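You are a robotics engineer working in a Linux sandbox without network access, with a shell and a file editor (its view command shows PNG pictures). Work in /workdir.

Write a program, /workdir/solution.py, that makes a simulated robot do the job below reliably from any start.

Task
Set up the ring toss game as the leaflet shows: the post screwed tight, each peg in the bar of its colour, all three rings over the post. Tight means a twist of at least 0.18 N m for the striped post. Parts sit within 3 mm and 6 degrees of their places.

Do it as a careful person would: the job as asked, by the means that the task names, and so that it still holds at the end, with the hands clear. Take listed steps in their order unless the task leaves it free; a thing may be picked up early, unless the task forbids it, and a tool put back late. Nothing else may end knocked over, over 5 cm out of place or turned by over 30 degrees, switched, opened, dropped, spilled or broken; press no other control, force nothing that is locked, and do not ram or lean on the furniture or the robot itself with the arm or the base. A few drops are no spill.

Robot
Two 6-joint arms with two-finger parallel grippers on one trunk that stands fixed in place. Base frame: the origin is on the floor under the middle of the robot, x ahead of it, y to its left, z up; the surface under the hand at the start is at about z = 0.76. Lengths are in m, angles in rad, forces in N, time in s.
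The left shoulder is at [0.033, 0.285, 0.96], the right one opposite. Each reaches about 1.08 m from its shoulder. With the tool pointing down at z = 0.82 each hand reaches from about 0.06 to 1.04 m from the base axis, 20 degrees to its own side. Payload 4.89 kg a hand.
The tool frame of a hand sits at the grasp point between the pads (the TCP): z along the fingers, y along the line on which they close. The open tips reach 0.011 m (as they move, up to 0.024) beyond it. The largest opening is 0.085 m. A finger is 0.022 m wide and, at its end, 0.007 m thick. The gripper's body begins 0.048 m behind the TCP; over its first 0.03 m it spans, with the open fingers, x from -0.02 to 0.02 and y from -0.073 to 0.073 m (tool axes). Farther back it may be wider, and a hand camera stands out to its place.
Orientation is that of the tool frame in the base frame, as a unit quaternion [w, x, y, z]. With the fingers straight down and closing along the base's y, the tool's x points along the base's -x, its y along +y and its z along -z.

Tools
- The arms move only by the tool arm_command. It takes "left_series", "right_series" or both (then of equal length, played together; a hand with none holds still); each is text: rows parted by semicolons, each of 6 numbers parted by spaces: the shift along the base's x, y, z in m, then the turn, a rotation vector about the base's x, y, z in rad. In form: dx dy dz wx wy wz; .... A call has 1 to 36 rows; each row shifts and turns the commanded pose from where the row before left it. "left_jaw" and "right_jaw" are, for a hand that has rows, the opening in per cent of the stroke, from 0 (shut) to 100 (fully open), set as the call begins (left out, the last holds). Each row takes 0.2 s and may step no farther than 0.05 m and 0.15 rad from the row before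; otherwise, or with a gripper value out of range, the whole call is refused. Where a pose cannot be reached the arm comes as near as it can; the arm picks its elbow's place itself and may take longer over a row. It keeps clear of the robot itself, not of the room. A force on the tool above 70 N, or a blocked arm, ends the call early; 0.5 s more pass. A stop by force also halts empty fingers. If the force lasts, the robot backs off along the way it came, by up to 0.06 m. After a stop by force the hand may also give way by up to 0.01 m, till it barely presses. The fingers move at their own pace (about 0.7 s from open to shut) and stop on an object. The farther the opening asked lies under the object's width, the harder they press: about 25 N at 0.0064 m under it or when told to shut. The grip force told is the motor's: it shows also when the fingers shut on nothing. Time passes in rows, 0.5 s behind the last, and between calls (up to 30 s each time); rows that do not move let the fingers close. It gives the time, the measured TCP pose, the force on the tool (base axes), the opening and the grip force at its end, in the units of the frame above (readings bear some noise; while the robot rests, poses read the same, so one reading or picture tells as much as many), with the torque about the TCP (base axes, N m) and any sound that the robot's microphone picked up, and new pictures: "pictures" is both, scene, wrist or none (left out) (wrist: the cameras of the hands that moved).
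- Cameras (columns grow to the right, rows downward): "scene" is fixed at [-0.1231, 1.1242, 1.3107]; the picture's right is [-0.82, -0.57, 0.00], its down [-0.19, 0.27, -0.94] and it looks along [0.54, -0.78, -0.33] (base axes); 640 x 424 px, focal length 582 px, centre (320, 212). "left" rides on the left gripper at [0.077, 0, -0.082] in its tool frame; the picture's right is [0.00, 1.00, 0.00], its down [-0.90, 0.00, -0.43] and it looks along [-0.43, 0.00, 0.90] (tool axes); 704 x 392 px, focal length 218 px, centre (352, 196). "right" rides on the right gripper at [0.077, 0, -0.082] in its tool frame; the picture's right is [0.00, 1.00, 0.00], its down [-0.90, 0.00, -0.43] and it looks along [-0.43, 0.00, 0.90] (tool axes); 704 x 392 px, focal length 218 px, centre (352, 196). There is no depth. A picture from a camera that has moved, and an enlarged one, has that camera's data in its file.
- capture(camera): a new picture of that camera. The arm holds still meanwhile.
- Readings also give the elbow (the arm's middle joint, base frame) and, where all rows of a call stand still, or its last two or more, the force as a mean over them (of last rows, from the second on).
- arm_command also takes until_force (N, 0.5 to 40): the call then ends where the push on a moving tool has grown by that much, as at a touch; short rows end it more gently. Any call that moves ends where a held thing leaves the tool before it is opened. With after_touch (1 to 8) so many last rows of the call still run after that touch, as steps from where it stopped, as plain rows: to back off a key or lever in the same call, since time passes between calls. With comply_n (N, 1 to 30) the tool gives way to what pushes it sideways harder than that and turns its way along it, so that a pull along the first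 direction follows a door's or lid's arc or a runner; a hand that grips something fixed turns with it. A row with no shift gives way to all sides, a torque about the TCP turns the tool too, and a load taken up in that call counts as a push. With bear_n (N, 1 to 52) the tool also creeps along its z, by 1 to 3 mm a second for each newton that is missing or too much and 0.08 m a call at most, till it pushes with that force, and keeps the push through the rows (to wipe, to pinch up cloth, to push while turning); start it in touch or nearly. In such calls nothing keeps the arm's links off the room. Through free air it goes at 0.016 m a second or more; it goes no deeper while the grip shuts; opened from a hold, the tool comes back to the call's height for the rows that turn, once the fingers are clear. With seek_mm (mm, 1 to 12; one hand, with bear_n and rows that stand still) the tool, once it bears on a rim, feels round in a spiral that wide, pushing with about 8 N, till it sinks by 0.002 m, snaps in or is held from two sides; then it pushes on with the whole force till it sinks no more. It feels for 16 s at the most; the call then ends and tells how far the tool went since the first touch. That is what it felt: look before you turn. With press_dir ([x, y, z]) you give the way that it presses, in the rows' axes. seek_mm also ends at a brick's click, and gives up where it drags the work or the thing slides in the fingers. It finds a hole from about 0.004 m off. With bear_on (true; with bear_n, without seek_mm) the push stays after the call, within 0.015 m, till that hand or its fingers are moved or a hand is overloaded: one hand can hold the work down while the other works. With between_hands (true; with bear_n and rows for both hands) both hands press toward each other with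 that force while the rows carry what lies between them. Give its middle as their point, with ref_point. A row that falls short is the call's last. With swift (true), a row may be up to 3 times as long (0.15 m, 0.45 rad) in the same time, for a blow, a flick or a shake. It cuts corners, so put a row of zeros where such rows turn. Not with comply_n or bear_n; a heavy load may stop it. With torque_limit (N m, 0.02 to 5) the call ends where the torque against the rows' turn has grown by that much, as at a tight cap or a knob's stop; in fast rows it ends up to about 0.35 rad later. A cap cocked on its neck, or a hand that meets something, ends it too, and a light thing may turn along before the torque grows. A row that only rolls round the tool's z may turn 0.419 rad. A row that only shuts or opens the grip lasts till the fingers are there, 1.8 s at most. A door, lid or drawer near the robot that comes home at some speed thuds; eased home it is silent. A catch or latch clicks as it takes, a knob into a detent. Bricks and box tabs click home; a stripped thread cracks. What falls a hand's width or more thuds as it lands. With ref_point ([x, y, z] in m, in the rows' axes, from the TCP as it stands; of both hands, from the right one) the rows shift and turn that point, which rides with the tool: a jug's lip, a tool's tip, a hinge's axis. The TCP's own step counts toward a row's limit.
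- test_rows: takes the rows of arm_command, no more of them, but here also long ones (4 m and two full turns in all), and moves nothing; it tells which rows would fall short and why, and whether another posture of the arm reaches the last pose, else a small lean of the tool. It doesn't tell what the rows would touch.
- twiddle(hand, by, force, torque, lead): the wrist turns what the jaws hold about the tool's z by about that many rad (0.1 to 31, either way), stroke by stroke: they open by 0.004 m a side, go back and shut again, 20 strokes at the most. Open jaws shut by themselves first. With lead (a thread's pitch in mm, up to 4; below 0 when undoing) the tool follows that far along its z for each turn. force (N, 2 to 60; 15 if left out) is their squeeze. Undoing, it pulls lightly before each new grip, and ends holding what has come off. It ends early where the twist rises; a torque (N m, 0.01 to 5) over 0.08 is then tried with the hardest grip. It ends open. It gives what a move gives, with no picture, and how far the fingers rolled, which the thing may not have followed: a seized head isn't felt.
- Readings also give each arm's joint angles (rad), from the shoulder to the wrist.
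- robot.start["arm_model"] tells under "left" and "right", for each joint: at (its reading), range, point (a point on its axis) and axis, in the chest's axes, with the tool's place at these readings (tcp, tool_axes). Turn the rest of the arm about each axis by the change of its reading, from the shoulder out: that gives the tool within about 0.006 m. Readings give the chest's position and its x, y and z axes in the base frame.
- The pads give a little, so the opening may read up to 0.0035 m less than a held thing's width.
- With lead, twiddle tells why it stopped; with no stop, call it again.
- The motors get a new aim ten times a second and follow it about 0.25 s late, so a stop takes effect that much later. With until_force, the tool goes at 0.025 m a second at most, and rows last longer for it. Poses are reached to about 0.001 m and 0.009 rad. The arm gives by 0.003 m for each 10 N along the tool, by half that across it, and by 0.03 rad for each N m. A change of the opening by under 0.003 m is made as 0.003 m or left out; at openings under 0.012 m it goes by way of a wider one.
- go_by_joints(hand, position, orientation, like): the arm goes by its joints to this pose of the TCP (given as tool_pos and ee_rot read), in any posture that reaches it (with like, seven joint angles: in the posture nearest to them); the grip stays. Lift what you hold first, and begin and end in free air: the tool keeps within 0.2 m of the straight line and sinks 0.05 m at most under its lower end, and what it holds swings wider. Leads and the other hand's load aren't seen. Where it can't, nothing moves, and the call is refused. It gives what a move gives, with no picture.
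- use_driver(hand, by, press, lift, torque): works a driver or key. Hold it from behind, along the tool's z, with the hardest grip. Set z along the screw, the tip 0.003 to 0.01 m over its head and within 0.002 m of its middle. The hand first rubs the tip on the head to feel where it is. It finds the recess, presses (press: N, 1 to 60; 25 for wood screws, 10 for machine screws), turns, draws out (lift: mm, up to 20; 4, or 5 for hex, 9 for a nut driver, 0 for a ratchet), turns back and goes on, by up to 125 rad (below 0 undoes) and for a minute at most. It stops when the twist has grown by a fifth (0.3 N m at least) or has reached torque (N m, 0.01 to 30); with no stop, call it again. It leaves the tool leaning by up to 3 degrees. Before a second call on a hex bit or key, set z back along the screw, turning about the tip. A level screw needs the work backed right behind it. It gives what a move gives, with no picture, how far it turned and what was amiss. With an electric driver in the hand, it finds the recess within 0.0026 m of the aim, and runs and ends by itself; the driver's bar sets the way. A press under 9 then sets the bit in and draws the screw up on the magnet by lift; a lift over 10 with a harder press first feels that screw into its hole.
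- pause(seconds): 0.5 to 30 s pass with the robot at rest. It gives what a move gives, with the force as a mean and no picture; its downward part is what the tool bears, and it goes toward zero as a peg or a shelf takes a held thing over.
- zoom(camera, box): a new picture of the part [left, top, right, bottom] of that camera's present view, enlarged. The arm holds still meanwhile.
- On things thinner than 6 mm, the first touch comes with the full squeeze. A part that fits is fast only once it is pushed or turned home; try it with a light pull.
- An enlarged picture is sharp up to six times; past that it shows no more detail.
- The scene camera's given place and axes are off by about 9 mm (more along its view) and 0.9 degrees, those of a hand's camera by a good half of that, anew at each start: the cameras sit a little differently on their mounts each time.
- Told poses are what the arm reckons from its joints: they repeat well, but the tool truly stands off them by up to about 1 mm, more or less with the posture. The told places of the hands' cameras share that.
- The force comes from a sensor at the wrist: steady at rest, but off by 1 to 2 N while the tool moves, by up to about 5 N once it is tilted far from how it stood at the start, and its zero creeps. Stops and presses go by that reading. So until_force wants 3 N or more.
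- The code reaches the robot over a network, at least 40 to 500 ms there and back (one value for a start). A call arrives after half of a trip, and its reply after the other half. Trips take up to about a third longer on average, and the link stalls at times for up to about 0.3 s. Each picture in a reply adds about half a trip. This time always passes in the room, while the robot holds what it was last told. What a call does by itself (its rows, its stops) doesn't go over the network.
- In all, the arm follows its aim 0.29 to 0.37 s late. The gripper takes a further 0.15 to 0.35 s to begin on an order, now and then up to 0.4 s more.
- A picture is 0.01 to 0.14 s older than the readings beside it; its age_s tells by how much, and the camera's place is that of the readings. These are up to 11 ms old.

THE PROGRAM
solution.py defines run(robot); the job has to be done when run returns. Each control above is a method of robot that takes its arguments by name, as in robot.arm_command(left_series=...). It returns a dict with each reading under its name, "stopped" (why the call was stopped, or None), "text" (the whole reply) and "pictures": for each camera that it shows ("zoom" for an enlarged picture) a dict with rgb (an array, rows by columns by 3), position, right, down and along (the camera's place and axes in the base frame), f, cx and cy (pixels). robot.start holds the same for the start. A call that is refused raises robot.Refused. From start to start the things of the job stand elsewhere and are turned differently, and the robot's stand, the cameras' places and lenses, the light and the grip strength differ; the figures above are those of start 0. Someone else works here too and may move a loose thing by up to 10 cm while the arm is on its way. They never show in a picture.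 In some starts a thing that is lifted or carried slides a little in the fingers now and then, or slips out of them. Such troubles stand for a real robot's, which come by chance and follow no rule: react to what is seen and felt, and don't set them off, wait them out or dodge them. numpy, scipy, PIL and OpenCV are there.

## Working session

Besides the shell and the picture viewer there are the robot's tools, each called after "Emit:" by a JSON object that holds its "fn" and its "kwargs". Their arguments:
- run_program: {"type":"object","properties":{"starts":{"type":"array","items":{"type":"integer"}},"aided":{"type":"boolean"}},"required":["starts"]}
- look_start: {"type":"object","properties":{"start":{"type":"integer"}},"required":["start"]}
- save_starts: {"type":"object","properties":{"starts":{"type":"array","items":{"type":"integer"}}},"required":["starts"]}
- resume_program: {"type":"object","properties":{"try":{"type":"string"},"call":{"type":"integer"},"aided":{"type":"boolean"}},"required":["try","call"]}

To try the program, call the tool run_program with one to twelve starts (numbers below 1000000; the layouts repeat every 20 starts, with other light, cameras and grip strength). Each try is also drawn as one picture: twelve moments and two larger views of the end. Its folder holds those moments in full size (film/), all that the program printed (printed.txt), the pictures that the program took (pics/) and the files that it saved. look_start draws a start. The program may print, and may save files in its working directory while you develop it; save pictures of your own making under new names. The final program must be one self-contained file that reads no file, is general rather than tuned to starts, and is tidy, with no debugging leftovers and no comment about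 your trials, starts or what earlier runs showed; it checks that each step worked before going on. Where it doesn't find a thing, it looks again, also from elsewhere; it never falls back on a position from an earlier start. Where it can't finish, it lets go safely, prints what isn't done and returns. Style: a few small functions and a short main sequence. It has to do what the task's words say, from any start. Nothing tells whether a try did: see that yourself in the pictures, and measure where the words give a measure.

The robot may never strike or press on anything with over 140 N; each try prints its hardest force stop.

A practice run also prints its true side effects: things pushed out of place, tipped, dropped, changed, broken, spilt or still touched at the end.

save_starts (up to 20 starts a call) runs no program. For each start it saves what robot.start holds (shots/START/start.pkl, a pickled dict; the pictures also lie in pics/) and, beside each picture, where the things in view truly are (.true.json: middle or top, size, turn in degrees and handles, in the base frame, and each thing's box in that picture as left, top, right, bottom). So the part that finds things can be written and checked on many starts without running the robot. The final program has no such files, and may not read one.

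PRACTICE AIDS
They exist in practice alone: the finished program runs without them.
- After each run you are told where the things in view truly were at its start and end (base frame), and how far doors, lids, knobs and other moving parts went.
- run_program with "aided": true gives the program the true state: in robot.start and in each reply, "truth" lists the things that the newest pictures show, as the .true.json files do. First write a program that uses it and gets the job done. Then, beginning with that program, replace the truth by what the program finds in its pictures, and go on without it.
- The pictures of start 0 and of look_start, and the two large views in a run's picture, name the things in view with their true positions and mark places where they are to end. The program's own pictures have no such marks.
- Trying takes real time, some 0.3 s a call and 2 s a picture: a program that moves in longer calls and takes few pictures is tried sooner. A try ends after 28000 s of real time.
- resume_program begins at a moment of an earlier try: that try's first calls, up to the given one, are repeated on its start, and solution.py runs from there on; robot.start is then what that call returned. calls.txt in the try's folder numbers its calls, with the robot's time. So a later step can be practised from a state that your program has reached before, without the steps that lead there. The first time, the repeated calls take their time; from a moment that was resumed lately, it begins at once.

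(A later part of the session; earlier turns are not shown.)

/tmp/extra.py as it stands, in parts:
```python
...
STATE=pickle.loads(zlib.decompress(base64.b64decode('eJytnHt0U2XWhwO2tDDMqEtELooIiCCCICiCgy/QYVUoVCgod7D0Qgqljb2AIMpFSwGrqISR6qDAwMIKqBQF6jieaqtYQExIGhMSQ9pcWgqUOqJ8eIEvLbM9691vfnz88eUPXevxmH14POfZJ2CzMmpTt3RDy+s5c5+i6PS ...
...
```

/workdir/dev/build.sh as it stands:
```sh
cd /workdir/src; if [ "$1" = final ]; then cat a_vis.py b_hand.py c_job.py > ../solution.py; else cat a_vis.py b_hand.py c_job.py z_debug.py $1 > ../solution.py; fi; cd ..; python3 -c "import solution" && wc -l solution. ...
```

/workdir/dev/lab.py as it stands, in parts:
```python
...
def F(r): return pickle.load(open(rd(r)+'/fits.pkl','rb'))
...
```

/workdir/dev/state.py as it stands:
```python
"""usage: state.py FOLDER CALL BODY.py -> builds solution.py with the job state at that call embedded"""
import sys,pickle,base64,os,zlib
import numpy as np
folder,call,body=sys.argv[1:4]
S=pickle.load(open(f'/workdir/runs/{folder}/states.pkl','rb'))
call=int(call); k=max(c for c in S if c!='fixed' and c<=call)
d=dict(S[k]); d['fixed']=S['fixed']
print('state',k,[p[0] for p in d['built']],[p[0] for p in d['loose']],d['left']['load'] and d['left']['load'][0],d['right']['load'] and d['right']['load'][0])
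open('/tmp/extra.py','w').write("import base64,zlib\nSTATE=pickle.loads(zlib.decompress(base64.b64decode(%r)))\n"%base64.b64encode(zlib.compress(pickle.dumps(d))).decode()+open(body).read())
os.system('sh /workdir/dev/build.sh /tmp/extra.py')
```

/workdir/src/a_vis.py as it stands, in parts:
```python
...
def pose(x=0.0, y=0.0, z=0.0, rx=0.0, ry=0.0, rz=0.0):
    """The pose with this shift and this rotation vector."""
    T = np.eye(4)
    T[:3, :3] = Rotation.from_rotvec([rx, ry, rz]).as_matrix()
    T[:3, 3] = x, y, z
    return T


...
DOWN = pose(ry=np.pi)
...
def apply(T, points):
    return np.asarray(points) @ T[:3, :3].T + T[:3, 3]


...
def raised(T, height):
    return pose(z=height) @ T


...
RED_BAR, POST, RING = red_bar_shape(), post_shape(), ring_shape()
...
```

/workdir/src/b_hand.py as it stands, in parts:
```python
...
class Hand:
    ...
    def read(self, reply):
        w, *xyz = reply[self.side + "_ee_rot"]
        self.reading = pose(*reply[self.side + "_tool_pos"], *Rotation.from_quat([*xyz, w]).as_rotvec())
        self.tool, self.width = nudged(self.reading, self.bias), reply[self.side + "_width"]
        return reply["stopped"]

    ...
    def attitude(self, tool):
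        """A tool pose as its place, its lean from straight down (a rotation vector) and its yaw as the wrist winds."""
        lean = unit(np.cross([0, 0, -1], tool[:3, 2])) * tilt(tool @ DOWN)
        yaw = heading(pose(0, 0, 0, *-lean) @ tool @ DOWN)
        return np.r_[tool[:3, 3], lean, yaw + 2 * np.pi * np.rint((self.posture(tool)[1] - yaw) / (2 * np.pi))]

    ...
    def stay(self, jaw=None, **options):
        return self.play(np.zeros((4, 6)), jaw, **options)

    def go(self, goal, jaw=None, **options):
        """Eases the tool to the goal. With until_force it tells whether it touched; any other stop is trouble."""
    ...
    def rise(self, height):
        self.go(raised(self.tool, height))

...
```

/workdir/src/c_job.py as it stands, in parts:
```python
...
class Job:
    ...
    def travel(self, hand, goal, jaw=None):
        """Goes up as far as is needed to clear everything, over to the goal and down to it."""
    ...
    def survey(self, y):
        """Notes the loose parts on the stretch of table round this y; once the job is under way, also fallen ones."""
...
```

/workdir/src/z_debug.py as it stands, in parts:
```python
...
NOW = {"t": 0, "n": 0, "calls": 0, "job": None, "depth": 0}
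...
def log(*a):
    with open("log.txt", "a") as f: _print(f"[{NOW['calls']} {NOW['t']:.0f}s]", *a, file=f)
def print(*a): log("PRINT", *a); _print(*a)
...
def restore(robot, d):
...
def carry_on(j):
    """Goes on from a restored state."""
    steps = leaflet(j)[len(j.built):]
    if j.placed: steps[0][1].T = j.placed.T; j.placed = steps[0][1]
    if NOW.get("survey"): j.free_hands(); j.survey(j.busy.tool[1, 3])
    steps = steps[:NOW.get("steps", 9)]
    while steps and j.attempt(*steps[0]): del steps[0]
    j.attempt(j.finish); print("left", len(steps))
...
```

Emit:
{"fn": "run_program", "kwargs": {"starts": [0,3,7,14,72,91]}}

```text
start 0: the program ran to its end; ended at 180 s after 75 calls; force stops 0; side effects: none; picture: runs/033_start0/film.png
truly, at the start (base frame, m): yellow base bar middle [0.64, 0.038, 0.777], turned 171.0 degrees; red cross bar middle [0.642, 0.409, 0.78], turned -49.0 degrees; red peg middle [0.577, -0.166, 0.818], turned -90.0 degrees; yellow peg middle [0.577, -0.232, 0.818], turned -90.0 degrees; yellow peg middle [0.577, -0.298, 0.818], turned -90.0 degrees; red peg middle [0.577, -0.364, 0.818], turned -90.0 degrees; lifebuoy ring middle [0.708, 0.483, 0.777], turned -91.0 degrees; lifebuoy ring middle [0.726, -0.195, 0.777], turned -155.0 degrees; lifebuoy ring middle [0.699, -0.408, 0.776], turned 112.0 degrees; striped post middle [0.574, 0.341, 0.828], turned -91.0 degrees; peg board middle [0.662, -0.265, 0.774], turned -90.0 degrees; striped menu card middle [0.877, -0.404, 0.799], turned -121.0 degrees; wrapped lifebuoy biscuit middle [0.894, -0.537, 0.831], turned -119.0 degrees; bar board middle [0.642, 0.409, 0.771], turned -91.0 degrees; wrapped lifebuoy biscuit middle [0.895, -0.536, 0.813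], turned -122.0 degrees; wrapped whale biscuit middle [0.954, -0.435, 0.831], turned -119.0 degrees
truly, at the end (base frame, m): yellow base bar middle [0.64, 0.038, 0.777], turned 171.0 degrees; red cross bar middle [0.64, 0.038, 0.771], turned 126.0 degrees; red peg middle [0.577, -0.166, 0.818], turned -90.0 degrees; yellow peg middle [0.577, -0.232, 0.818], turned -90.0 degrees; yellow peg middle [0.577, -0.298, 0.818], turned -90.0 degrees; red peg middle [0.577, -0.364, 0.818], turned -90.0 degrees; lifebuoy ring middle [0.71, 0.488, 0.777], turned -86.0 degrees; lifebuoy ring middle [0.726, -0.195, 0.777], turned -155.0 degrees; lifebuoy ring middle [0.699, -0.408, 0.776], turned 112.0 degrees; striped post middle [0.574, 0.341, 0.828], turned -91.0 degrees; bar board middle [0.642, 0.409, 0.771], turned -91.0 degrees; peg board middle [0.662, -0.265, 0.774], turned -90.0 degrees; side plate middle [0.63, -0.69, 0.77], turned -90.0 degrees; wrapped whale biscuit middle [0.847, 0.597, 0.813], turned -54.0 degrees; side plate middle [0.63, 0.79, 0.77], turned -90.0 degrees; wrapped whale biscuit middle [0.849, 0.598, 0.795], turned -56.0 degrees
left 0

start 3: the program ran to its end; ended at 128 s after 49 calls; force stops 0; side effects: none; picture: runs/033_start3/film.png
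truly, at the start (base frame, m): yellow base bar middle [0.732, -0.024, 0.777], turned 81.0 degrees; red cross bar middle [0.748, 0.306, 0.78], turned -45.0 degrees; red peg middle [0.672, -0.234, 0.818], turned -93.0 degrees; yellow peg middle [0.668, -0.3, 0.818], turned -93.0 degrees; yellow peg middle [0.665, -0.366, 0.818], turned -93.0 degrees; red peg middle [0.661, -0.432, 0.818], turned -93.0 degrees; lifebuoy ring middle [0.808, 0.385, 0.777], turned -87.0 degrees; lifebuoy ring middle [0.795, -0.274, 0.777], turned -73.0 degrees; lifebuoy ring middle [0.772, -0.447, 0.777], turned 23.0 degrees; striped post middle [0.686, 0.233, 0.828], turned -87.0 degrees; peg board middle [0.751, -0.337, 0.774], turned -93.0 degrees; bar board middle [0.748, 0.306, 0.771], turned -87.0 degrees
truly, at the end (base frame, m): yellow base bar middle [0.732, -0.024, 0.777], turned 81.0 degrees; red cross bar middle [0.732, 0.289, 0.78], turned -39.0 degrees; red peg middle [0.672, -0.234, 0.818], turned -93.0 degrees; yellow peg middle [0.668, -0.3, 0.818], turned -93.0 degrees; yellow peg middle [0.665, -0.366, 0.818], turned -93.0 degrees; red peg middle [0.661, -0.432, 0.818], turned -93.0 degrees; lifebuoy ring middle [0.809, 0.388, 0.777], turned -83.0 degrees; lifebuoy ring middle [0.795, -0.274, 0.777], turned -73.0 degrees; lifebuoy ring middle [0.772, -0.447, 0.777], turned 23.0 degrees; striped post middle [0.686, 0.233, 0.828], turned -87.0 degrees; bar board middle [0.748, 0.306, 0.771], turned -87.0 degrees; striped menu card middle [0.994, 0.356, 0.802], turned -55.0 degrees; wrapped whale biscuit middle [1.019, 0.451, 0.831], turned -53.0 degrees; wrapped lifebuoy biscuit middle [1.016, 0.45, 0.813], turned -55.0 degrees; long woven basket middle [1.052,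 0.402, 0.797], turned -55.0 degrees; wrapped sailboat biscuit middle [1.086, 0.353, 0.831], turned -54.0 degrees
harness: the left hand does not get where it should
       ~~~~~~~~~~~~^^
  File "solution.py", line 1048, in free_hands
    hand.rise(0.06)
    ~~~~~~~~~^^^^^^
  File "solution.py", line 508, in rise
    self.go(raised(self.tool, height))
    ~~~~~~~^^^^^^^^^^^^^^^^^^^^^^^^^^^
  File "solution.py", line 500, in go
    raise Trouble(f"the {self.side} hand does not get where it should")
<run_path>.Trouble: the left hand does not get where it should

start 7: the program ran to its end; ended at 199 s after 76 calls; force stops 0; side effects: none; picture: runs/033_start7/film.png
truly, at the start (base frame, m): yellow base bar middle [0.605, -0.025, 0.777], turned -91.0 degrees; red cross bar middle [0.597, 0.324, 0.78], turned -45.0 degrees; red peg middle [0.519, -0.208, 0.818], turned -91.0 degrees; yellow peg middle [0.518, -0.274, 0.818], turned -91.0 degrees; yellow peg middle [0.516, -0.34, 0.818], turned -91.0 degrees; red peg middle [0.515, -0.406, 0.818], turned -91.0 degrees; lifebuoy ring middle [0.656, 0.403, 0.777], turned -87.0 degrees; lifebuoy ring middle [0.663, -0.299, 0.777], turned 121.0 degrees; lifebuoy ring middle [0.633, -0.438, 0.777], turned -163.0 degrees; striped post middle [0.535, 0.25, 0.828], turned -87.0 degrees; bar board middle [0.597, 0.324, 0.771], turned -87.0 degrees; peg board middle [0.602, -0.309, 0.774], turned -91.0 degrees; striped menu card middle [0.844, 0.356, 0.802], turned -55.0 degrees; ring toss leaflet middle [0.87, -0.02, 0.893], turned -90.0 degrees; wrapped sailboat biscuit middle [0.936, 0.353, 0.831], turned -54.0 degrees; wrapped whale biscuit middle [0.869, 0.451, 0.831], turned -53.0 degrees
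truly, at the end (base frame, m): yellow base bar middle [0.605, -0.024, 0.777], turned -90.0 degrees; red cross bar middle [0.605, -0.024, 0.771], turned 45.0 degrees; red peg middle [0.519, -0.208, 0.818], turned -91.0 degrees; yellow peg middle [0.518, -0.274, 0.818], turned -91.0 degrees; yellow peg middle [0.516, -0.34, 0.818], turned -91.0 degrees; red peg middle [0.515, -0.406, 0.818], turned -91.0 degrees; lifebuoy ring middle [0.659, 0.408, 0.777], turned -81.0 degrees; lifebuoy ring middle [0.663, -0.299, 0.777], turned 121.0 degrees; lifebuoy ring middle [0.633, -0.438, 0.777], turned -163.0 degrees; striped post middle [0.535, 0.25, 0.828], turned -87.0 degrees; bar board middle [0.597, 0.324, 0.771], turned -87.0 degrees; peg board middle [0.602, -0.309, 0.774], turned -91.0 degrees; side plate middle [0.58, -0.74, 0.77], turned -90.0 degrees; wrapped whale biscuit middle [0.797, 0.547, 0.813], turned -54.0 degrees; wrapped whale biscuit middle [0.8, 0.547, 0.795], turned -56.0 degrees; striped menu card middle [0.827, -0.454, 0.799], turned -121.0 degrees
left 0

start 14: the program ran to its end; ended at 114 s after 48 calls; force stops 0; side effects: none; picture: runs/033_start14/film.png
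truly, at the start (base frame, m): yellow base bar middle [0.744, 0.082, 0.777], turned -92.0 degrees; red cross bar middle [0.748, 0.409, 0.78], turned -50.0 degrees; red peg middle [0.655, -0.14, 0.818], turned -91.0 degrees; yellow peg middle [0.654, -0.206, 0.818], turned -91.0 degrees; yellow peg middle [0.652, -0.272, 0.818], turned -91.0 degrees; red peg middle [0.651, -0.338, 0.818], turned -91.0 degrees; lifebuoy ring middle [0.815, 0.482, 0.777], turned -92.0 degrees; lifebuoy ring middle [0.741, -0.141, 0.777], turned -153.0 degrees; lifebuoy ring middle [0.781, -0.34, 0.777], turned 14.0 degrees; striped post middle [0.679, 0.342, 0.828], turned -92.0 degrees; peg board middle [0.738, -0.241, 0.774], turned -91.0 degrees; striped menu card middle [0.977, -0.354, 0.799], turned -121.0 degrees; side plate middle [0.73, -0.64, 0.77], turned -90.0 degrees; wrapped lifebuoy biscuit middle [0.994, -0.487, 0.831], turned -119.0 degrees
truly, at the end (base frame, m): yellow base bar middle [0.744, 0.082, 0.777], turned -92.0 degrees; red cross bar middle [0.733, 0.398, 0.78], turned -46.0 degrees; red peg middle [0.655, -0.14, 0.818], turned -91.0 degrees; yellow peg middle [0.654, -0.206, 0.818], turned -91.0 degrees; yellow peg middle [0.652, -0.272, 0.818], turned -91.0 degrees; red peg middle [0.651, -0.338, 0.818], turned -91.0 degrees; lifebuoy ring middle [0.815, 0.482, 0.777], turned -92.0 degrees; lifebuoy ring middle [0.741, -0.141, 0.777], turned -153.0 degrees; lifebuoy ring middle [0.781, -0.34, 0.777], turned 14.0 degrees; striped post middle [0.679, 0.342, 0.828], turned -92.0 degrees; bar board middle [0.748, 0.409, 0.771], turned -92.0 degrees; striped menu card middle [0.994, 0.456, 0.802], turned -55.0 degrees; wrapped whale biscuit middle [1.019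, 0.551, 0.831], turned -53.0 degrees; long woven basket middle [1.052, 0.502, 0.797], turned -55.0 degrees; wrapped whale biscuit middle [0.948, 0.647, 0.813], turned -54.0 degrees; wrapped sailboat biscuit middle [1.086, 0.453, 0.831], turned -54.0 degrees
harness: the left hand does not get where it should
       ~~~~~~~~~~~~^^
  File "solution.py", line 1048, in free_hands
    hand.rise(0.06)
    ~~~~~~~~~^^^^^^
  File "solution.py", line 508, in rise
    self.go(raised(self.tool, height))
    ~~~~~~~^^^^^^^^^^^^^^^^^^^^^^^^^^^
  File "solution.py", line 500, in go
    raise Trouble(f"the {self.side} hand does not get where it should")
<run_path>.Trouble: the left hand does not get where it should

start 72: the program ran to its end; ended at 135 s after 49 calls; force stops 0; side effects: none; picture: runs/033_start72/film.png
truly, at the start (base frame, m): yellow base bar middle [0.764, 0.054, 0.777], turned -88.0 degrees; red cross bar middle [0.762, 0.365, 0.78], turned -48.0 degrees; red peg middle [0.682, -0.177, 0.818], turned -96.0 degrees; yellow peg middle [0.675, -0.242, 0.818], turned -96.0 degrees; yellow peg middle [0.668, -0.308, 0.818], turned -96.0 degrees; red peg middle [0.661, -0.373, 0.818], turned -96.0 degrees; lifebuoy ring middle [0.826, 0.44, 0.777], turned -90.0 degrees; lifebuoy ring middle [0.789, -0.185, 0.777], turned 35.0 degrees; lifebuoy ring middle [0.783, -0.378, 0.777], turned -62.0 degrees; striped post middle [0.696, 0.295, 0.828], turned -90.0 degrees; bar board middle [0.762, 0.365, 0.771], turned -90.0 degrees; peg board middle [0.756, -0.284, 0.774], turned -96.0 degrees; striped menu card middle [0.994, 0.406, 0.802], turned -55.0 degrees; ring toss leaflet middle [1.02, 0.03, 0.893], turned -90.0 degrees
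truly, at the end (base frame, m): yellow base bar middle [0.764, 0.054, 0.777], turned -88.0 degrees; red cross bar middle [0.747, 0.354, 0.78], turned -48.0 degrees; red peg middle [0.682, -0.177, 0.818], turned -96.0 degrees; yellow peg middle [0.675, -0.242, 0.818], turned -96.0 degrees; yellow peg middle [0.668, -0.308, 0.818], turned -96.0 degrees; red peg middle [0.661, -0.373, 0.818], turned -96.0 degrees; lifebuoy ring middle [0.826, 0.44, 0.777], turned -90.0 degrees; lifebuoy ring middle [0.789, -0.185, 0.777], turned 35.0 degrees; lifebuoy ring middle [0.783, -0.378, 0.777], turned -62.0 degrees; striped post middle [0.696, 0.295, 0.828], turned -90.0 degrees; bar board middle [0.762, 0.365, 0.771], turned -90.0 degrees; striped menu card middle [0.994, 0.406, 0.802], turned -55.0 degrees; wrapped whale biscuit middle [1.019, 0.501, 0.831], turned -53.0 degrees; wrapped lifebuoy biscuit middle [1.016, 0.5, 0.813], turned -55.0 degrees; wrapped sailboat biscuit middle [1.018, 0.501, 0.795], turned -52.0 degrees; long woven basket middle [1.052, 0.452, 0.797], turned -55.0 degrees
harness: the left hand does not get where it should
       ~~~~~~~~~~~~^^
  File "solution.py", line 1048, in free_hands
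    hand.rise(0.06)
    ~~~~~~~~~^^^^^^
  File "solution.py", line 508, in rise
    self.go(raised(self.tool, height))
    ~~~~~~~^^^^^^^^^^^^^^^^^^^^^^^^^^^
  File "solution.py", line 500, in go
    raise Trouble(f"the {self.side} hand does not get where it should")
<run_path>.Trouble: the left hand does not get where it should

start 91: the program ran to its end; ended at 174 s after 75 calls; force stops 0; side effects: none; picture: runs/033_start91/film.png
truly, at the start (base frame, m): yellow base bar middle [0.614, -0.038, 0.777], turned -80.0 degrees; red cross bar middle [0.612, 0.265, 0.78], turned -48.0 degrees; red peg middle [0.529, -0.264, 0.818], turned -91.0 degrees; yellow peg middle [0.528, -0.33, 0.818], turned -91.0 degrees; yellow peg middle [0.528, -0.396, 0.818], turned -91.0 degrees; red peg middle [0.527, -0.462, 0.818], turned -91.0 degrees; lifebuoy ring middle [0.676, 0.34, 0.777], turned -90.0 degrees; lifebuoy ring middle [0.681, -0.263, 0.777], turned 62.0 degrees; lifebuoy ring middle [0.63, -0.461, 0.777], turned -61.0 degrees; striped post middle [0.546, 0.195, 0.828], turned -90.0 degrees; peg board middle [0.613, -0.364, 0.774], turned -91.0 degrees; striped menu card middle [0.827, -0.504, 0.799], turned -121.0 degrees; bar board middle [0.612, 0.265, 0.771], turned -90.0 degrees; wrapped lifebuoy biscuit middle [0.844, -0.637, 0.831], turned -119.0 degrees; wrapped whale biscuit middle [0.904, -0.535, 0.831], turned -119.0 degrees; wrapped lifebuoy biscuit middle [0.845, -0.636, 0.813], turned -122.0 degrees
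truly, at the end (base frame, m): yellow base bar middle [0.612, -0.036, 0.777], turned -80.0 degrees; red cross bar middle [0.612, -0.036, 0.771], turned -126.0 degrees; red peg middle [0.529, -0.264, 0.818], turned -91.0 degrees; yellow peg middle [0.528, -0.33, 0.818], turned -91.0 degrees; yellow peg middle [0.528, -0.396, 0.818], turned -91.0 degrees; red peg middle [0.527, -0.462, 0.818], turned -91.0 degrees; lifebuoy ring middle [0.677, 0.343, 0.777], turned -85.0 degrees; lifebuoy ring middle [0.681, -0.263, 0.777], turned 62.0 degrees; lifebuoy ring middle [0.63, -0.461, 0.777], turned -61.0 degrees; striped post middle [0.546, 0.195, 0.828], turned -90.0 degrees; peg board middle [0.613, -0.364, 0.774], turned -91.0 degrees; bar board middle [0.612, 0.265, 0.771], turned -90.0 degrees; wrapped whale biscuit middle [0.797, 0.497, 0.813], turned -54.0 degrees; side plate middle [0.58, 0.69, 0.77], turned -90.0 degrees; wrapped whale biscuit middle [0.8, 0.497, 0.795], turned -56.0 degrees; striped menu card middle [0.827, -0.504, 0.799], turned -121.0 degrees
left 0
```

```bash
cd /workdir; for d in runs/033_*; do echo == $d; grep -v "fit calib\|held\|fit see_cross\|mount\|   part\|seat\|grip \|left_jaw\|right_jaw" $d/log.txt | sed 's/; [a-z]* peg [^;]*//g; s/; ring [^;]*//g' | cut -c1-190 | tail -n +3 | head -24; done
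```

```text
== runs/033_start0
[49 115s] survey [0.39] red bar [0.63 0.4  0.78]; post [0.574 0.341 0.83 ]
[49 115s] lay_bar red bar
[68 160s]     arm_command l {'until_force': 5} [0.6631, 0.007, 0.7873] 0.036 [-0.9, 1.1, 2.9] 24.9 row 4 (left hand): TOUCH 
[74 174s]    INSPECT red bar [-0.  -0.1  0.1 -0.  -0.   0. ] 0.84
[75 180s] PRINT left 0
[75 180s] END 130
== runs/033_start14
[45 110s] PRINT harness: the left hand does not get where it should
[48 114s] PRINT        ~~~~~~~~~~~~^^
  File "solution.py", line 1048, in free_hands
    hand.rise(0.06)
    ~~~~~~~~~^^^^^^
  File "solution.py", line 508, in rise
    self.go(raised(self.tool, height))
    ~~~~~~~^^^^^^^^^^^^^^^^^^^^^^^^^^^
  File "solution.py", line 500, in go
    raise Trouble(f"the {self.side} hand does not get where it should")
<run_path>.Trouble: the left hand does not get where it should

[48 114s] END 93
== runs/033_start3
[46 123s] PRINT harness: the left hand does not get where it should
[49 128s] PRINT        ~~~~~~~~~~~~^^
  File "solution.py", line 1048, in free_hands
    hand.rise(0.06)
    ~~~~~~~~~^^^^^^
  File "solution.py", line 508, in rise
    self.go(raised(self.tool, height))
    ~~~~~~~^^^^^^^^^^^^^^^^^^^^^^^^^^^
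  File "solution.py", line 500, in go
    raise Trouble(f"the {self.side} hand does not get where it should")
<run_path>.Trouble: the left hand does not get where it should

[49 128s] END 99
== runs/033_start7
[49 131s] survey [0.31] red bar [0.588 0.315 0.78 ]; post [0.535 0.25  0.828]
[49 131s] lay_bar red bar
[67 174s]     arm_command l {'until_force': 5} [0.6399, 0.0083, 0.795] 0.036 [-0.2, 1.1, 0.8] 43.5 row 3 (left hand): TOUCH 
[68 176s]     arm_command l {'bear_n': 10} [0.64, 0.0083, 0.7946] 0.036 [-1.6, 1.6, 7.7] 42.3  
[75 192s]    INSPECT red bar [-0.   0.2  0.1 -0.   0.1 -0. ] 0.87
[76 199s] PRINT left 0
[76 199s] END 135
== runs/033_start72
[46 130s] PRINT harness: the left hand does not get where it should
[49 135s] PRINT        ~~~~~~~~~~~~^^
  File "solution.py", line 1048, in free_hands
    hand.rise(0.06)
    ~~~~~~~~~^^^^^^
  File "solution.py", line 508, in rise
    self.go(raised(self.tool, height))
    ~~~~~~~^^^^^^^^^^^^^^^^^^^^^^^^^^^
  File "solution.py", line 500, in go
    raise Trouble(f"the {self.side} hand does not get where it should")
<run_path>.Trouble: the left hand does not get where it should

[49 135s] END 98
== runs/033_start91
[50 114s] survey [0.25] red bar [0.6   0.252 0.779]; post [0.545 0.195 0.829]
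[50 114s] lay_bar red bar
[66 152s]     arm_command l {'until_force': 5} [0.6349, -0.0097, 0.8067] 0.036 [0.7, 0.3, -0.4] 33.8 row 2 (left hand): TOUCH 
[67 154s]     arm_command l {'bear_n': 10} [0.6348, -0.0096, 0.8065] 0.036 [0.9, -0.7, 8.1] 33.9  
[74 169s]    INSPECT red bar [-0.4  0.1  0.1 -0.   0.  -0. ] 0.89
[75 174s] PRINT left 0
[75 174s] END 137
```

```bash
cd /workdir; cat > /tmp/body.py <<'E'
def _run(robot):
    j = restore(robot, STATE)
    j.survey(0.12)
    bar = [p for p in j.loose if p.shape is RED_BAR][0]
    h = j.left
    yaw = np.arctan2(bar.T[1, 2], bar.T[0, 2]) + np.pi / 2
    yaw = (yaw - np.pi / 2) % np.pi + np.pi / 2 - np.pi
    tools = [pose(*bar.middle, rz=yaw + k * np.pi) @ pose(0.036 * (-1) ** k, 0, 0.02) @ DOWN for k in (0, 1)]
    tool = max(tools, key=lambda t: h.attitude(t)[6])
    log("yaw", h.attitude(tool))
    j.travel(h, tool, 0.045); h.stay(0); h.rise(0.14)
    for _ in range(2):
        h.go(pose(*bar.middle) @ pose(rz=-np.pi / 2) @ pose(*-bar.middle) @ h.tool)
    h.go(pose(0.012, 0.014) @ h.tool)
    h.go(raised(h.tool, -0.143), until_force=5); h.stay(0.045); h.rise(0.1)
    NOW["steps"] = 1; NOW["survey"] = True
    carry_on(j)
E
python3 dev/state.py 031_start205 35 /tmp/body.py
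```

```text
1220 solution.py
state 35 [] ['ring', 'ring', 'yellow peg', 'yellow peg', 'red peg', 'red peg', 'post', 'ring'] None None
```

Emit:
{"fn": "resume_program", "kwargs": {"try": "029_start205", "call": 43}}

```text
start 205: the program ran to its end; ended at 309 s after 67 calls; force stops 0; side effects: none; picture: runs/034_start205/film.png
truly, at the start (base frame, m): yellow base bar middle [0.747, -0.027, 0.777], turned -91.0 degrees; red cross bar middle [0.739, 0.296, 0.78], turned -48.0 degrees; red peg middle [0.675, -0.224, 0.818], turned -89.0 degrees; yellow peg middle [0.676, -0.29, 0.818], turned -89.0 degrees; yellow peg middle [0.676, -0.356, 0.818], turned -89.0 degrees; red peg middle [0.677, -0.422, 0.818], turned -89.0 degrees; lifebuoy ring middle [0.804, 0.371, 0.777], turned -90.0 degrees; lifebuoy ring middle [0.799, -0.238, 0.777], turned 125.0 degrees; lifebuoy ring middle [0.775, -0.432, 0.777], turned -6.0 degrees; striped post middle [0.673, 0.226, 0.828], turned -90.0 degrees; peg board middle [0.761, -0.322, 0.774], turned -89.0 degrees; bar board middle [0.739, 0.296, 0.771], turned -90.0 degrees
truly, at the end (base frame, m): yellow base bar middle [0.747, -0.027, 0.777], turned -90.0 degrees; red cross bar middle [0.747, -0.028, 0.771], turned -135.0 degrees; red peg middle [0.675, -0.224, 0.818], turned -89.0 degrees; yellow peg middle [0.676, -0.29, 0.818], turned -89.0 degrees; yellow peg middle [0.676, -0.356, 0.818], turned -89.0 degrees; red peg middle [0.677, -0.422, 0.818], turned -89.0 degrees; lifebuoy ring middle [0.804, 0.371, 0.777], turned -90.0 degrees; lifebuoy ring middle [0.799, -0.238, 0.777], turned 125.0 degrees; lifebuoy ring middle [0.775, -0.432, 0.777], turned -6.0 degrees; striped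 post middle [0.673, 0.226, 0.828], turned -90.0 degrees; bar board middle [0.739, 0.296, 0.771], turned -90.0 degrees; peg board middle [0.761, -0.322, 0.774], turned -89.0 degrees; side plate middle [0.73, -0.74, 0.77], turned -90.0 degrees; wrapped whale biscuit middle [0.947, 0.547, 0.813], turned -54.0 degrees; wrapped whale biscuit middle [0.95, 0.547, 0.795], turned -56.0 degrees; striped menu card middle [0.977, -0.454, 0.799], turned -121.0 degrees
A step failed: the red bar had fallen over.
left 0
```

```bash
cd /workdir; grep -v "fit calib\|held\|fit see_cross" runs/034_start205/log.txt | cut -c1-220 | head -50; cat > /tmp/t1.py <<'E'
exec(open('/workdir/dev/lab.py').read().split("if __name__")[0])
for f in F(int(sys.argv[1])):
    if f[1]=='red bar' and f[0]=='refine': print(f[3],apply(f[7],RED_BAR.middle).round(3),f[7][:3,2].round(2),round(f[8],2))
E
python3 /tmp/t1.py 34 | head -8
```

```text
[4 127s] survey [0.12] post [0.674 0.226 0.829]; red bar [0.748 0.277 0.787] tilt 1.59
[4 127s] yaw [0.7755 0.2535 0.8068 0.     0.     0.     2.4373]
[7 149s]     arm_command l {'left_jaw': 0.0} [0.7764, 0.2536, 0.8069] 0.0218 [0.5, -0.2, -0.3] 38.0  
[12 171s]     arm_command l {'until_force': 5} [0.7319, 0.3128, 0.8069] 0.0218 [-0.5, 0.2, 3.0] 37.5 row 9 (left hand): TOUCH 
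[20 186s] survey [0.31] post [0.673 0.226 0.829]; ring [0.804 0.371 0.777]; red bar [0.761 0.288 0.787] tilt 1.56
[20 186s] lay_bar red bar
[20 186s] tip_bar left red bar
[32 223s] PRINT A step failed: the red bar had fallen over.
[38 234s] survey [0.28] red bar [0.742 0.267 0.78 ]; post [0.673 0.226 0.829]; ring [0.804 0.37  0.778]
[40 243s] lay_bar red bar
[42 248s]    part red bar 10 [0.7426 0.2675 0.7907] 0.0 [0.94 0.94]
[42 248s]    grip [ 0.77    0.2441  0.7937 -0.0001 -0.0001 -0.     -0.7093] 0.027
[45 255s]    part red bar 11 [0.7429 0.2678 0.7907] 0.0 [0.95 0.95]
[47 259s]    part red bar 12 [0.7429 0.2678 0.7909] 0.0 [0.95 0.92]
[48 262s]     arm_command l {'left_jaw': 0.0} [0.7705, 0.2441, 0.7936] 0.0359 [0.5, -0.7, 0.4] 37.2  
[57 282s]    seat [ 0.7732 -0.0018  0.7844 -0.004  -0.0026 -0.      0.775 ] [ -0.4  -0.  -30.6  -0.3  -0.2   0.2] [1.144 0.887]
[58 284s]     arm_command l {'until_force': 5} [0.7739, -0.0017, 0.7954] 0.0359 [-0.1, 0.4, -1.3] 38.3 row 3 (left hand): TOUCH 
[59 286s]     arm_command l {'bear_n': 10} [0.774, -0.0017, 0.795] 0.0359 [-1.8, 1.2, 8.9] 37.6  
[66 302s]    INSPECT red bar [ 0.1 -0.1 -0.   0.   0.   0. ] 0.89
[67 309s] PRINT left 0
[67 309s] END 126
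[5, 6] [0.761 0.289 0.787] [0.65 0.76 0.01] 0.9
[5, 6] [0.759 0.284 0.787] [ 0.03 -0.   -1.  ] 0.4
[5, 6] [0.76  0.289 0.787] [-0.65 -0.76 -0.01] 0.52
[5, 6] [0.756 0.283 0.793] [-0.01 -0.01  1.  ] 0.17
[5, 6] [0.756 0.283 0.794] [ 0. -0.  1.] 0.16
[10] [0.743 0.268 0.78 ] [-0.  0.  1.] 0.94
[10] [0.743 0.268 0.78 ] [-0.  0.  1.] 0.94
[10, 11] [0.743 0.268 0.78 ] [0.01 0.01 1.  ] 0.96
```

```bash
cd /workdir; sh dev/build.sh final; rm -rf /tmp/src_v8; cp -r src /tmp/src_v8; cp solution.py /tmp/final_v8.py; awk 'length>120' solution.py; diff /tmp/final_v7.py solution.py; python3 -m pyflakes solution.py 2>&1 | head
```

```text
1100 solution.py
95c95
<             rolled = np.roll(grid, -1, axis=1)
---
>             beside = np.roll(grid, -1, axis=1)
97c97
<             quads.append(np.stack([grid[:-1], rolled[:-1], rolled[1:], grid[1:]], 2).reshape(-1, 4, 3))
---
>             quads.append(np.stack([grid[:-1], beside[:-1], beside[1:], grid[1:]], 2).reshape(-1, 4, 3))
99c99
<             ends += [np.stack([grid[:-1], grid[1:]], 2), np.stack([grid[1:-1], rolled[1:-1]], 2)]
---
>             ends += [np.stack([grid[:-1], grid[1:]], 2), np.stack([grid[1:-1], beside[1:-1]], 2)]
177a178,189
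> def rolled(quarters):
>     """A roll of a bar about the line through its middle."""
>     return pose(z=-BAR_HEIGHT / 2, rx=quarters * np.pi / 2) @ pose(z=BAR_HEIGHT / 2)
> 
> 
> def red_bar_shape():
>     """The red bar; it may fall on either side or on its back."""
>     stands = [pose(z=z + BAR_HEIGHT) @ turn for z in (BOARD, TABLE) for turn in turns(45, np.pi)]
>     lies = [raised(T, height) @ rolled(k) for T in stands[45:] for k, height in ((1, 0.012), (2, 0.005), (3, 0.012))]
>     return Shape("red bar", bar_sheets(RED, WHITE, (-0.011, 0.0), [(0.0, 0.0046)]), stands, lies, spins=2, least=0.5)
> 
> 
180,182d191
< RED_BAR = Shape("red bar", bar_sheets(RED, WHITE, (-0.011, 0.0), [(0.0, 0.0046)]),
<                 *([pose(z=z + BAR_HEIGHT) @ turn for turn in turns(45, np.pi)] for z in (BOARD, TABLE)),
<                 spins=2, least=0.5)
184c193
< POST, RING = post_shape(), ring_shape()
---
> RED_BAR, POST, RING = red_bar_shape(), post_shape(), ring_shape()
356c365,368
<     """The poses, in the given lies anywhere between low and high (x, y), whose paints match best."""
---
>     """The poses, in the given lies anywhere between low and high (x, y), whose paints match best.
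> 
>     A paint counts only if none of the lies turns it face down.
>     """
358c370,371
<     paints, found = sorted(set(shape.paint) - {WOOD, PLAIN}), []
---
>     shown = set.intersection(*(set(shape.paint[shape.normal @ lie[2, :3] > -0.5]) for lie in lies))
>     paints, found = sorted(shown - {WOOD, PLAIN}), []
547,548c560,561
<         """Whether it is a peg or the post, lying on its side."""
<         return self.shape not in (RING, RED_BAR) and tilt(self.T) > 0.6
---
>         """Whether it has fallen over; a ring has no wrong side."""
>         return self.shape is not RING and tilt(self.T) > 0.6
856a870,889
>     def tip_bar(self, hand, bar):
>         """Tips the red bar from its side onto its foot with the fingertips, once two views tell which way that is."""
>         views = []
>         self.loose.remove(bar)
>         for yaw in (0.9, -0.9):
>             self.travel(hand, hand.over(*bar.middle[:2], 0.18, yaw), 0.025)
>             views.append(hand.look(bar.points))
>         T, support = max((refine(RED_BAR, bar.T @ rolled(k), views) for k in range(4)), key=lambda f: f[1])
>         if support < SEEN or abs(T[2, 2]) > 0.5:
>             raise Trouble("the red bar lies in no way to be tipped onto its foot")
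>         edge = pose(*apply(T, RED_BAR.middle), rz=np.arctan2(T[1, 2], T[0, 2])) @ pose(-BAR_HEIGHT / 2, 0, -0.018)
>         start = edge @ pose(BAR_HEIGHT + 0.006, 0, 0.029)
>         tips = [pose(ry=lean) @ pose(0.011, 0, 0.024) @ DOWN @ turn for lean in (0, 0.3) for turn in turns(2)]
>         tool, _ = hand.best([start @ tip for tip in tips], 0.025, self.obstacles())
>         self.travel(hand, raised(tool, 0.02))
>         hand.reach(tool)
>         for angle in np.linspace(0, 0.85, 4):
>             hand.reach(pose(*apply(edge @ pose(ry=-angle), [BAR_HEIGHT, 0, 0.029]) - start[:3, 3]) @ tool)
>         hand.rise(0.05)
> 
862a896,898
>         if part.fallen and part.shape is RED_BAR:
>             self.tip_bar(hand, part)
>             raise Trouble("the red bar had fallen over")
994c1030
<                 self.insert(hand, ring, POST_HEIGHT + 0.02 - ring.T[2, 3], 0.006, [])
---
>                 self.insert(hand, ring, POST_HEIGHT + 0.02 - ring.T[2, 3], 0.011, [])
python3.13: No module named pyflakes
```

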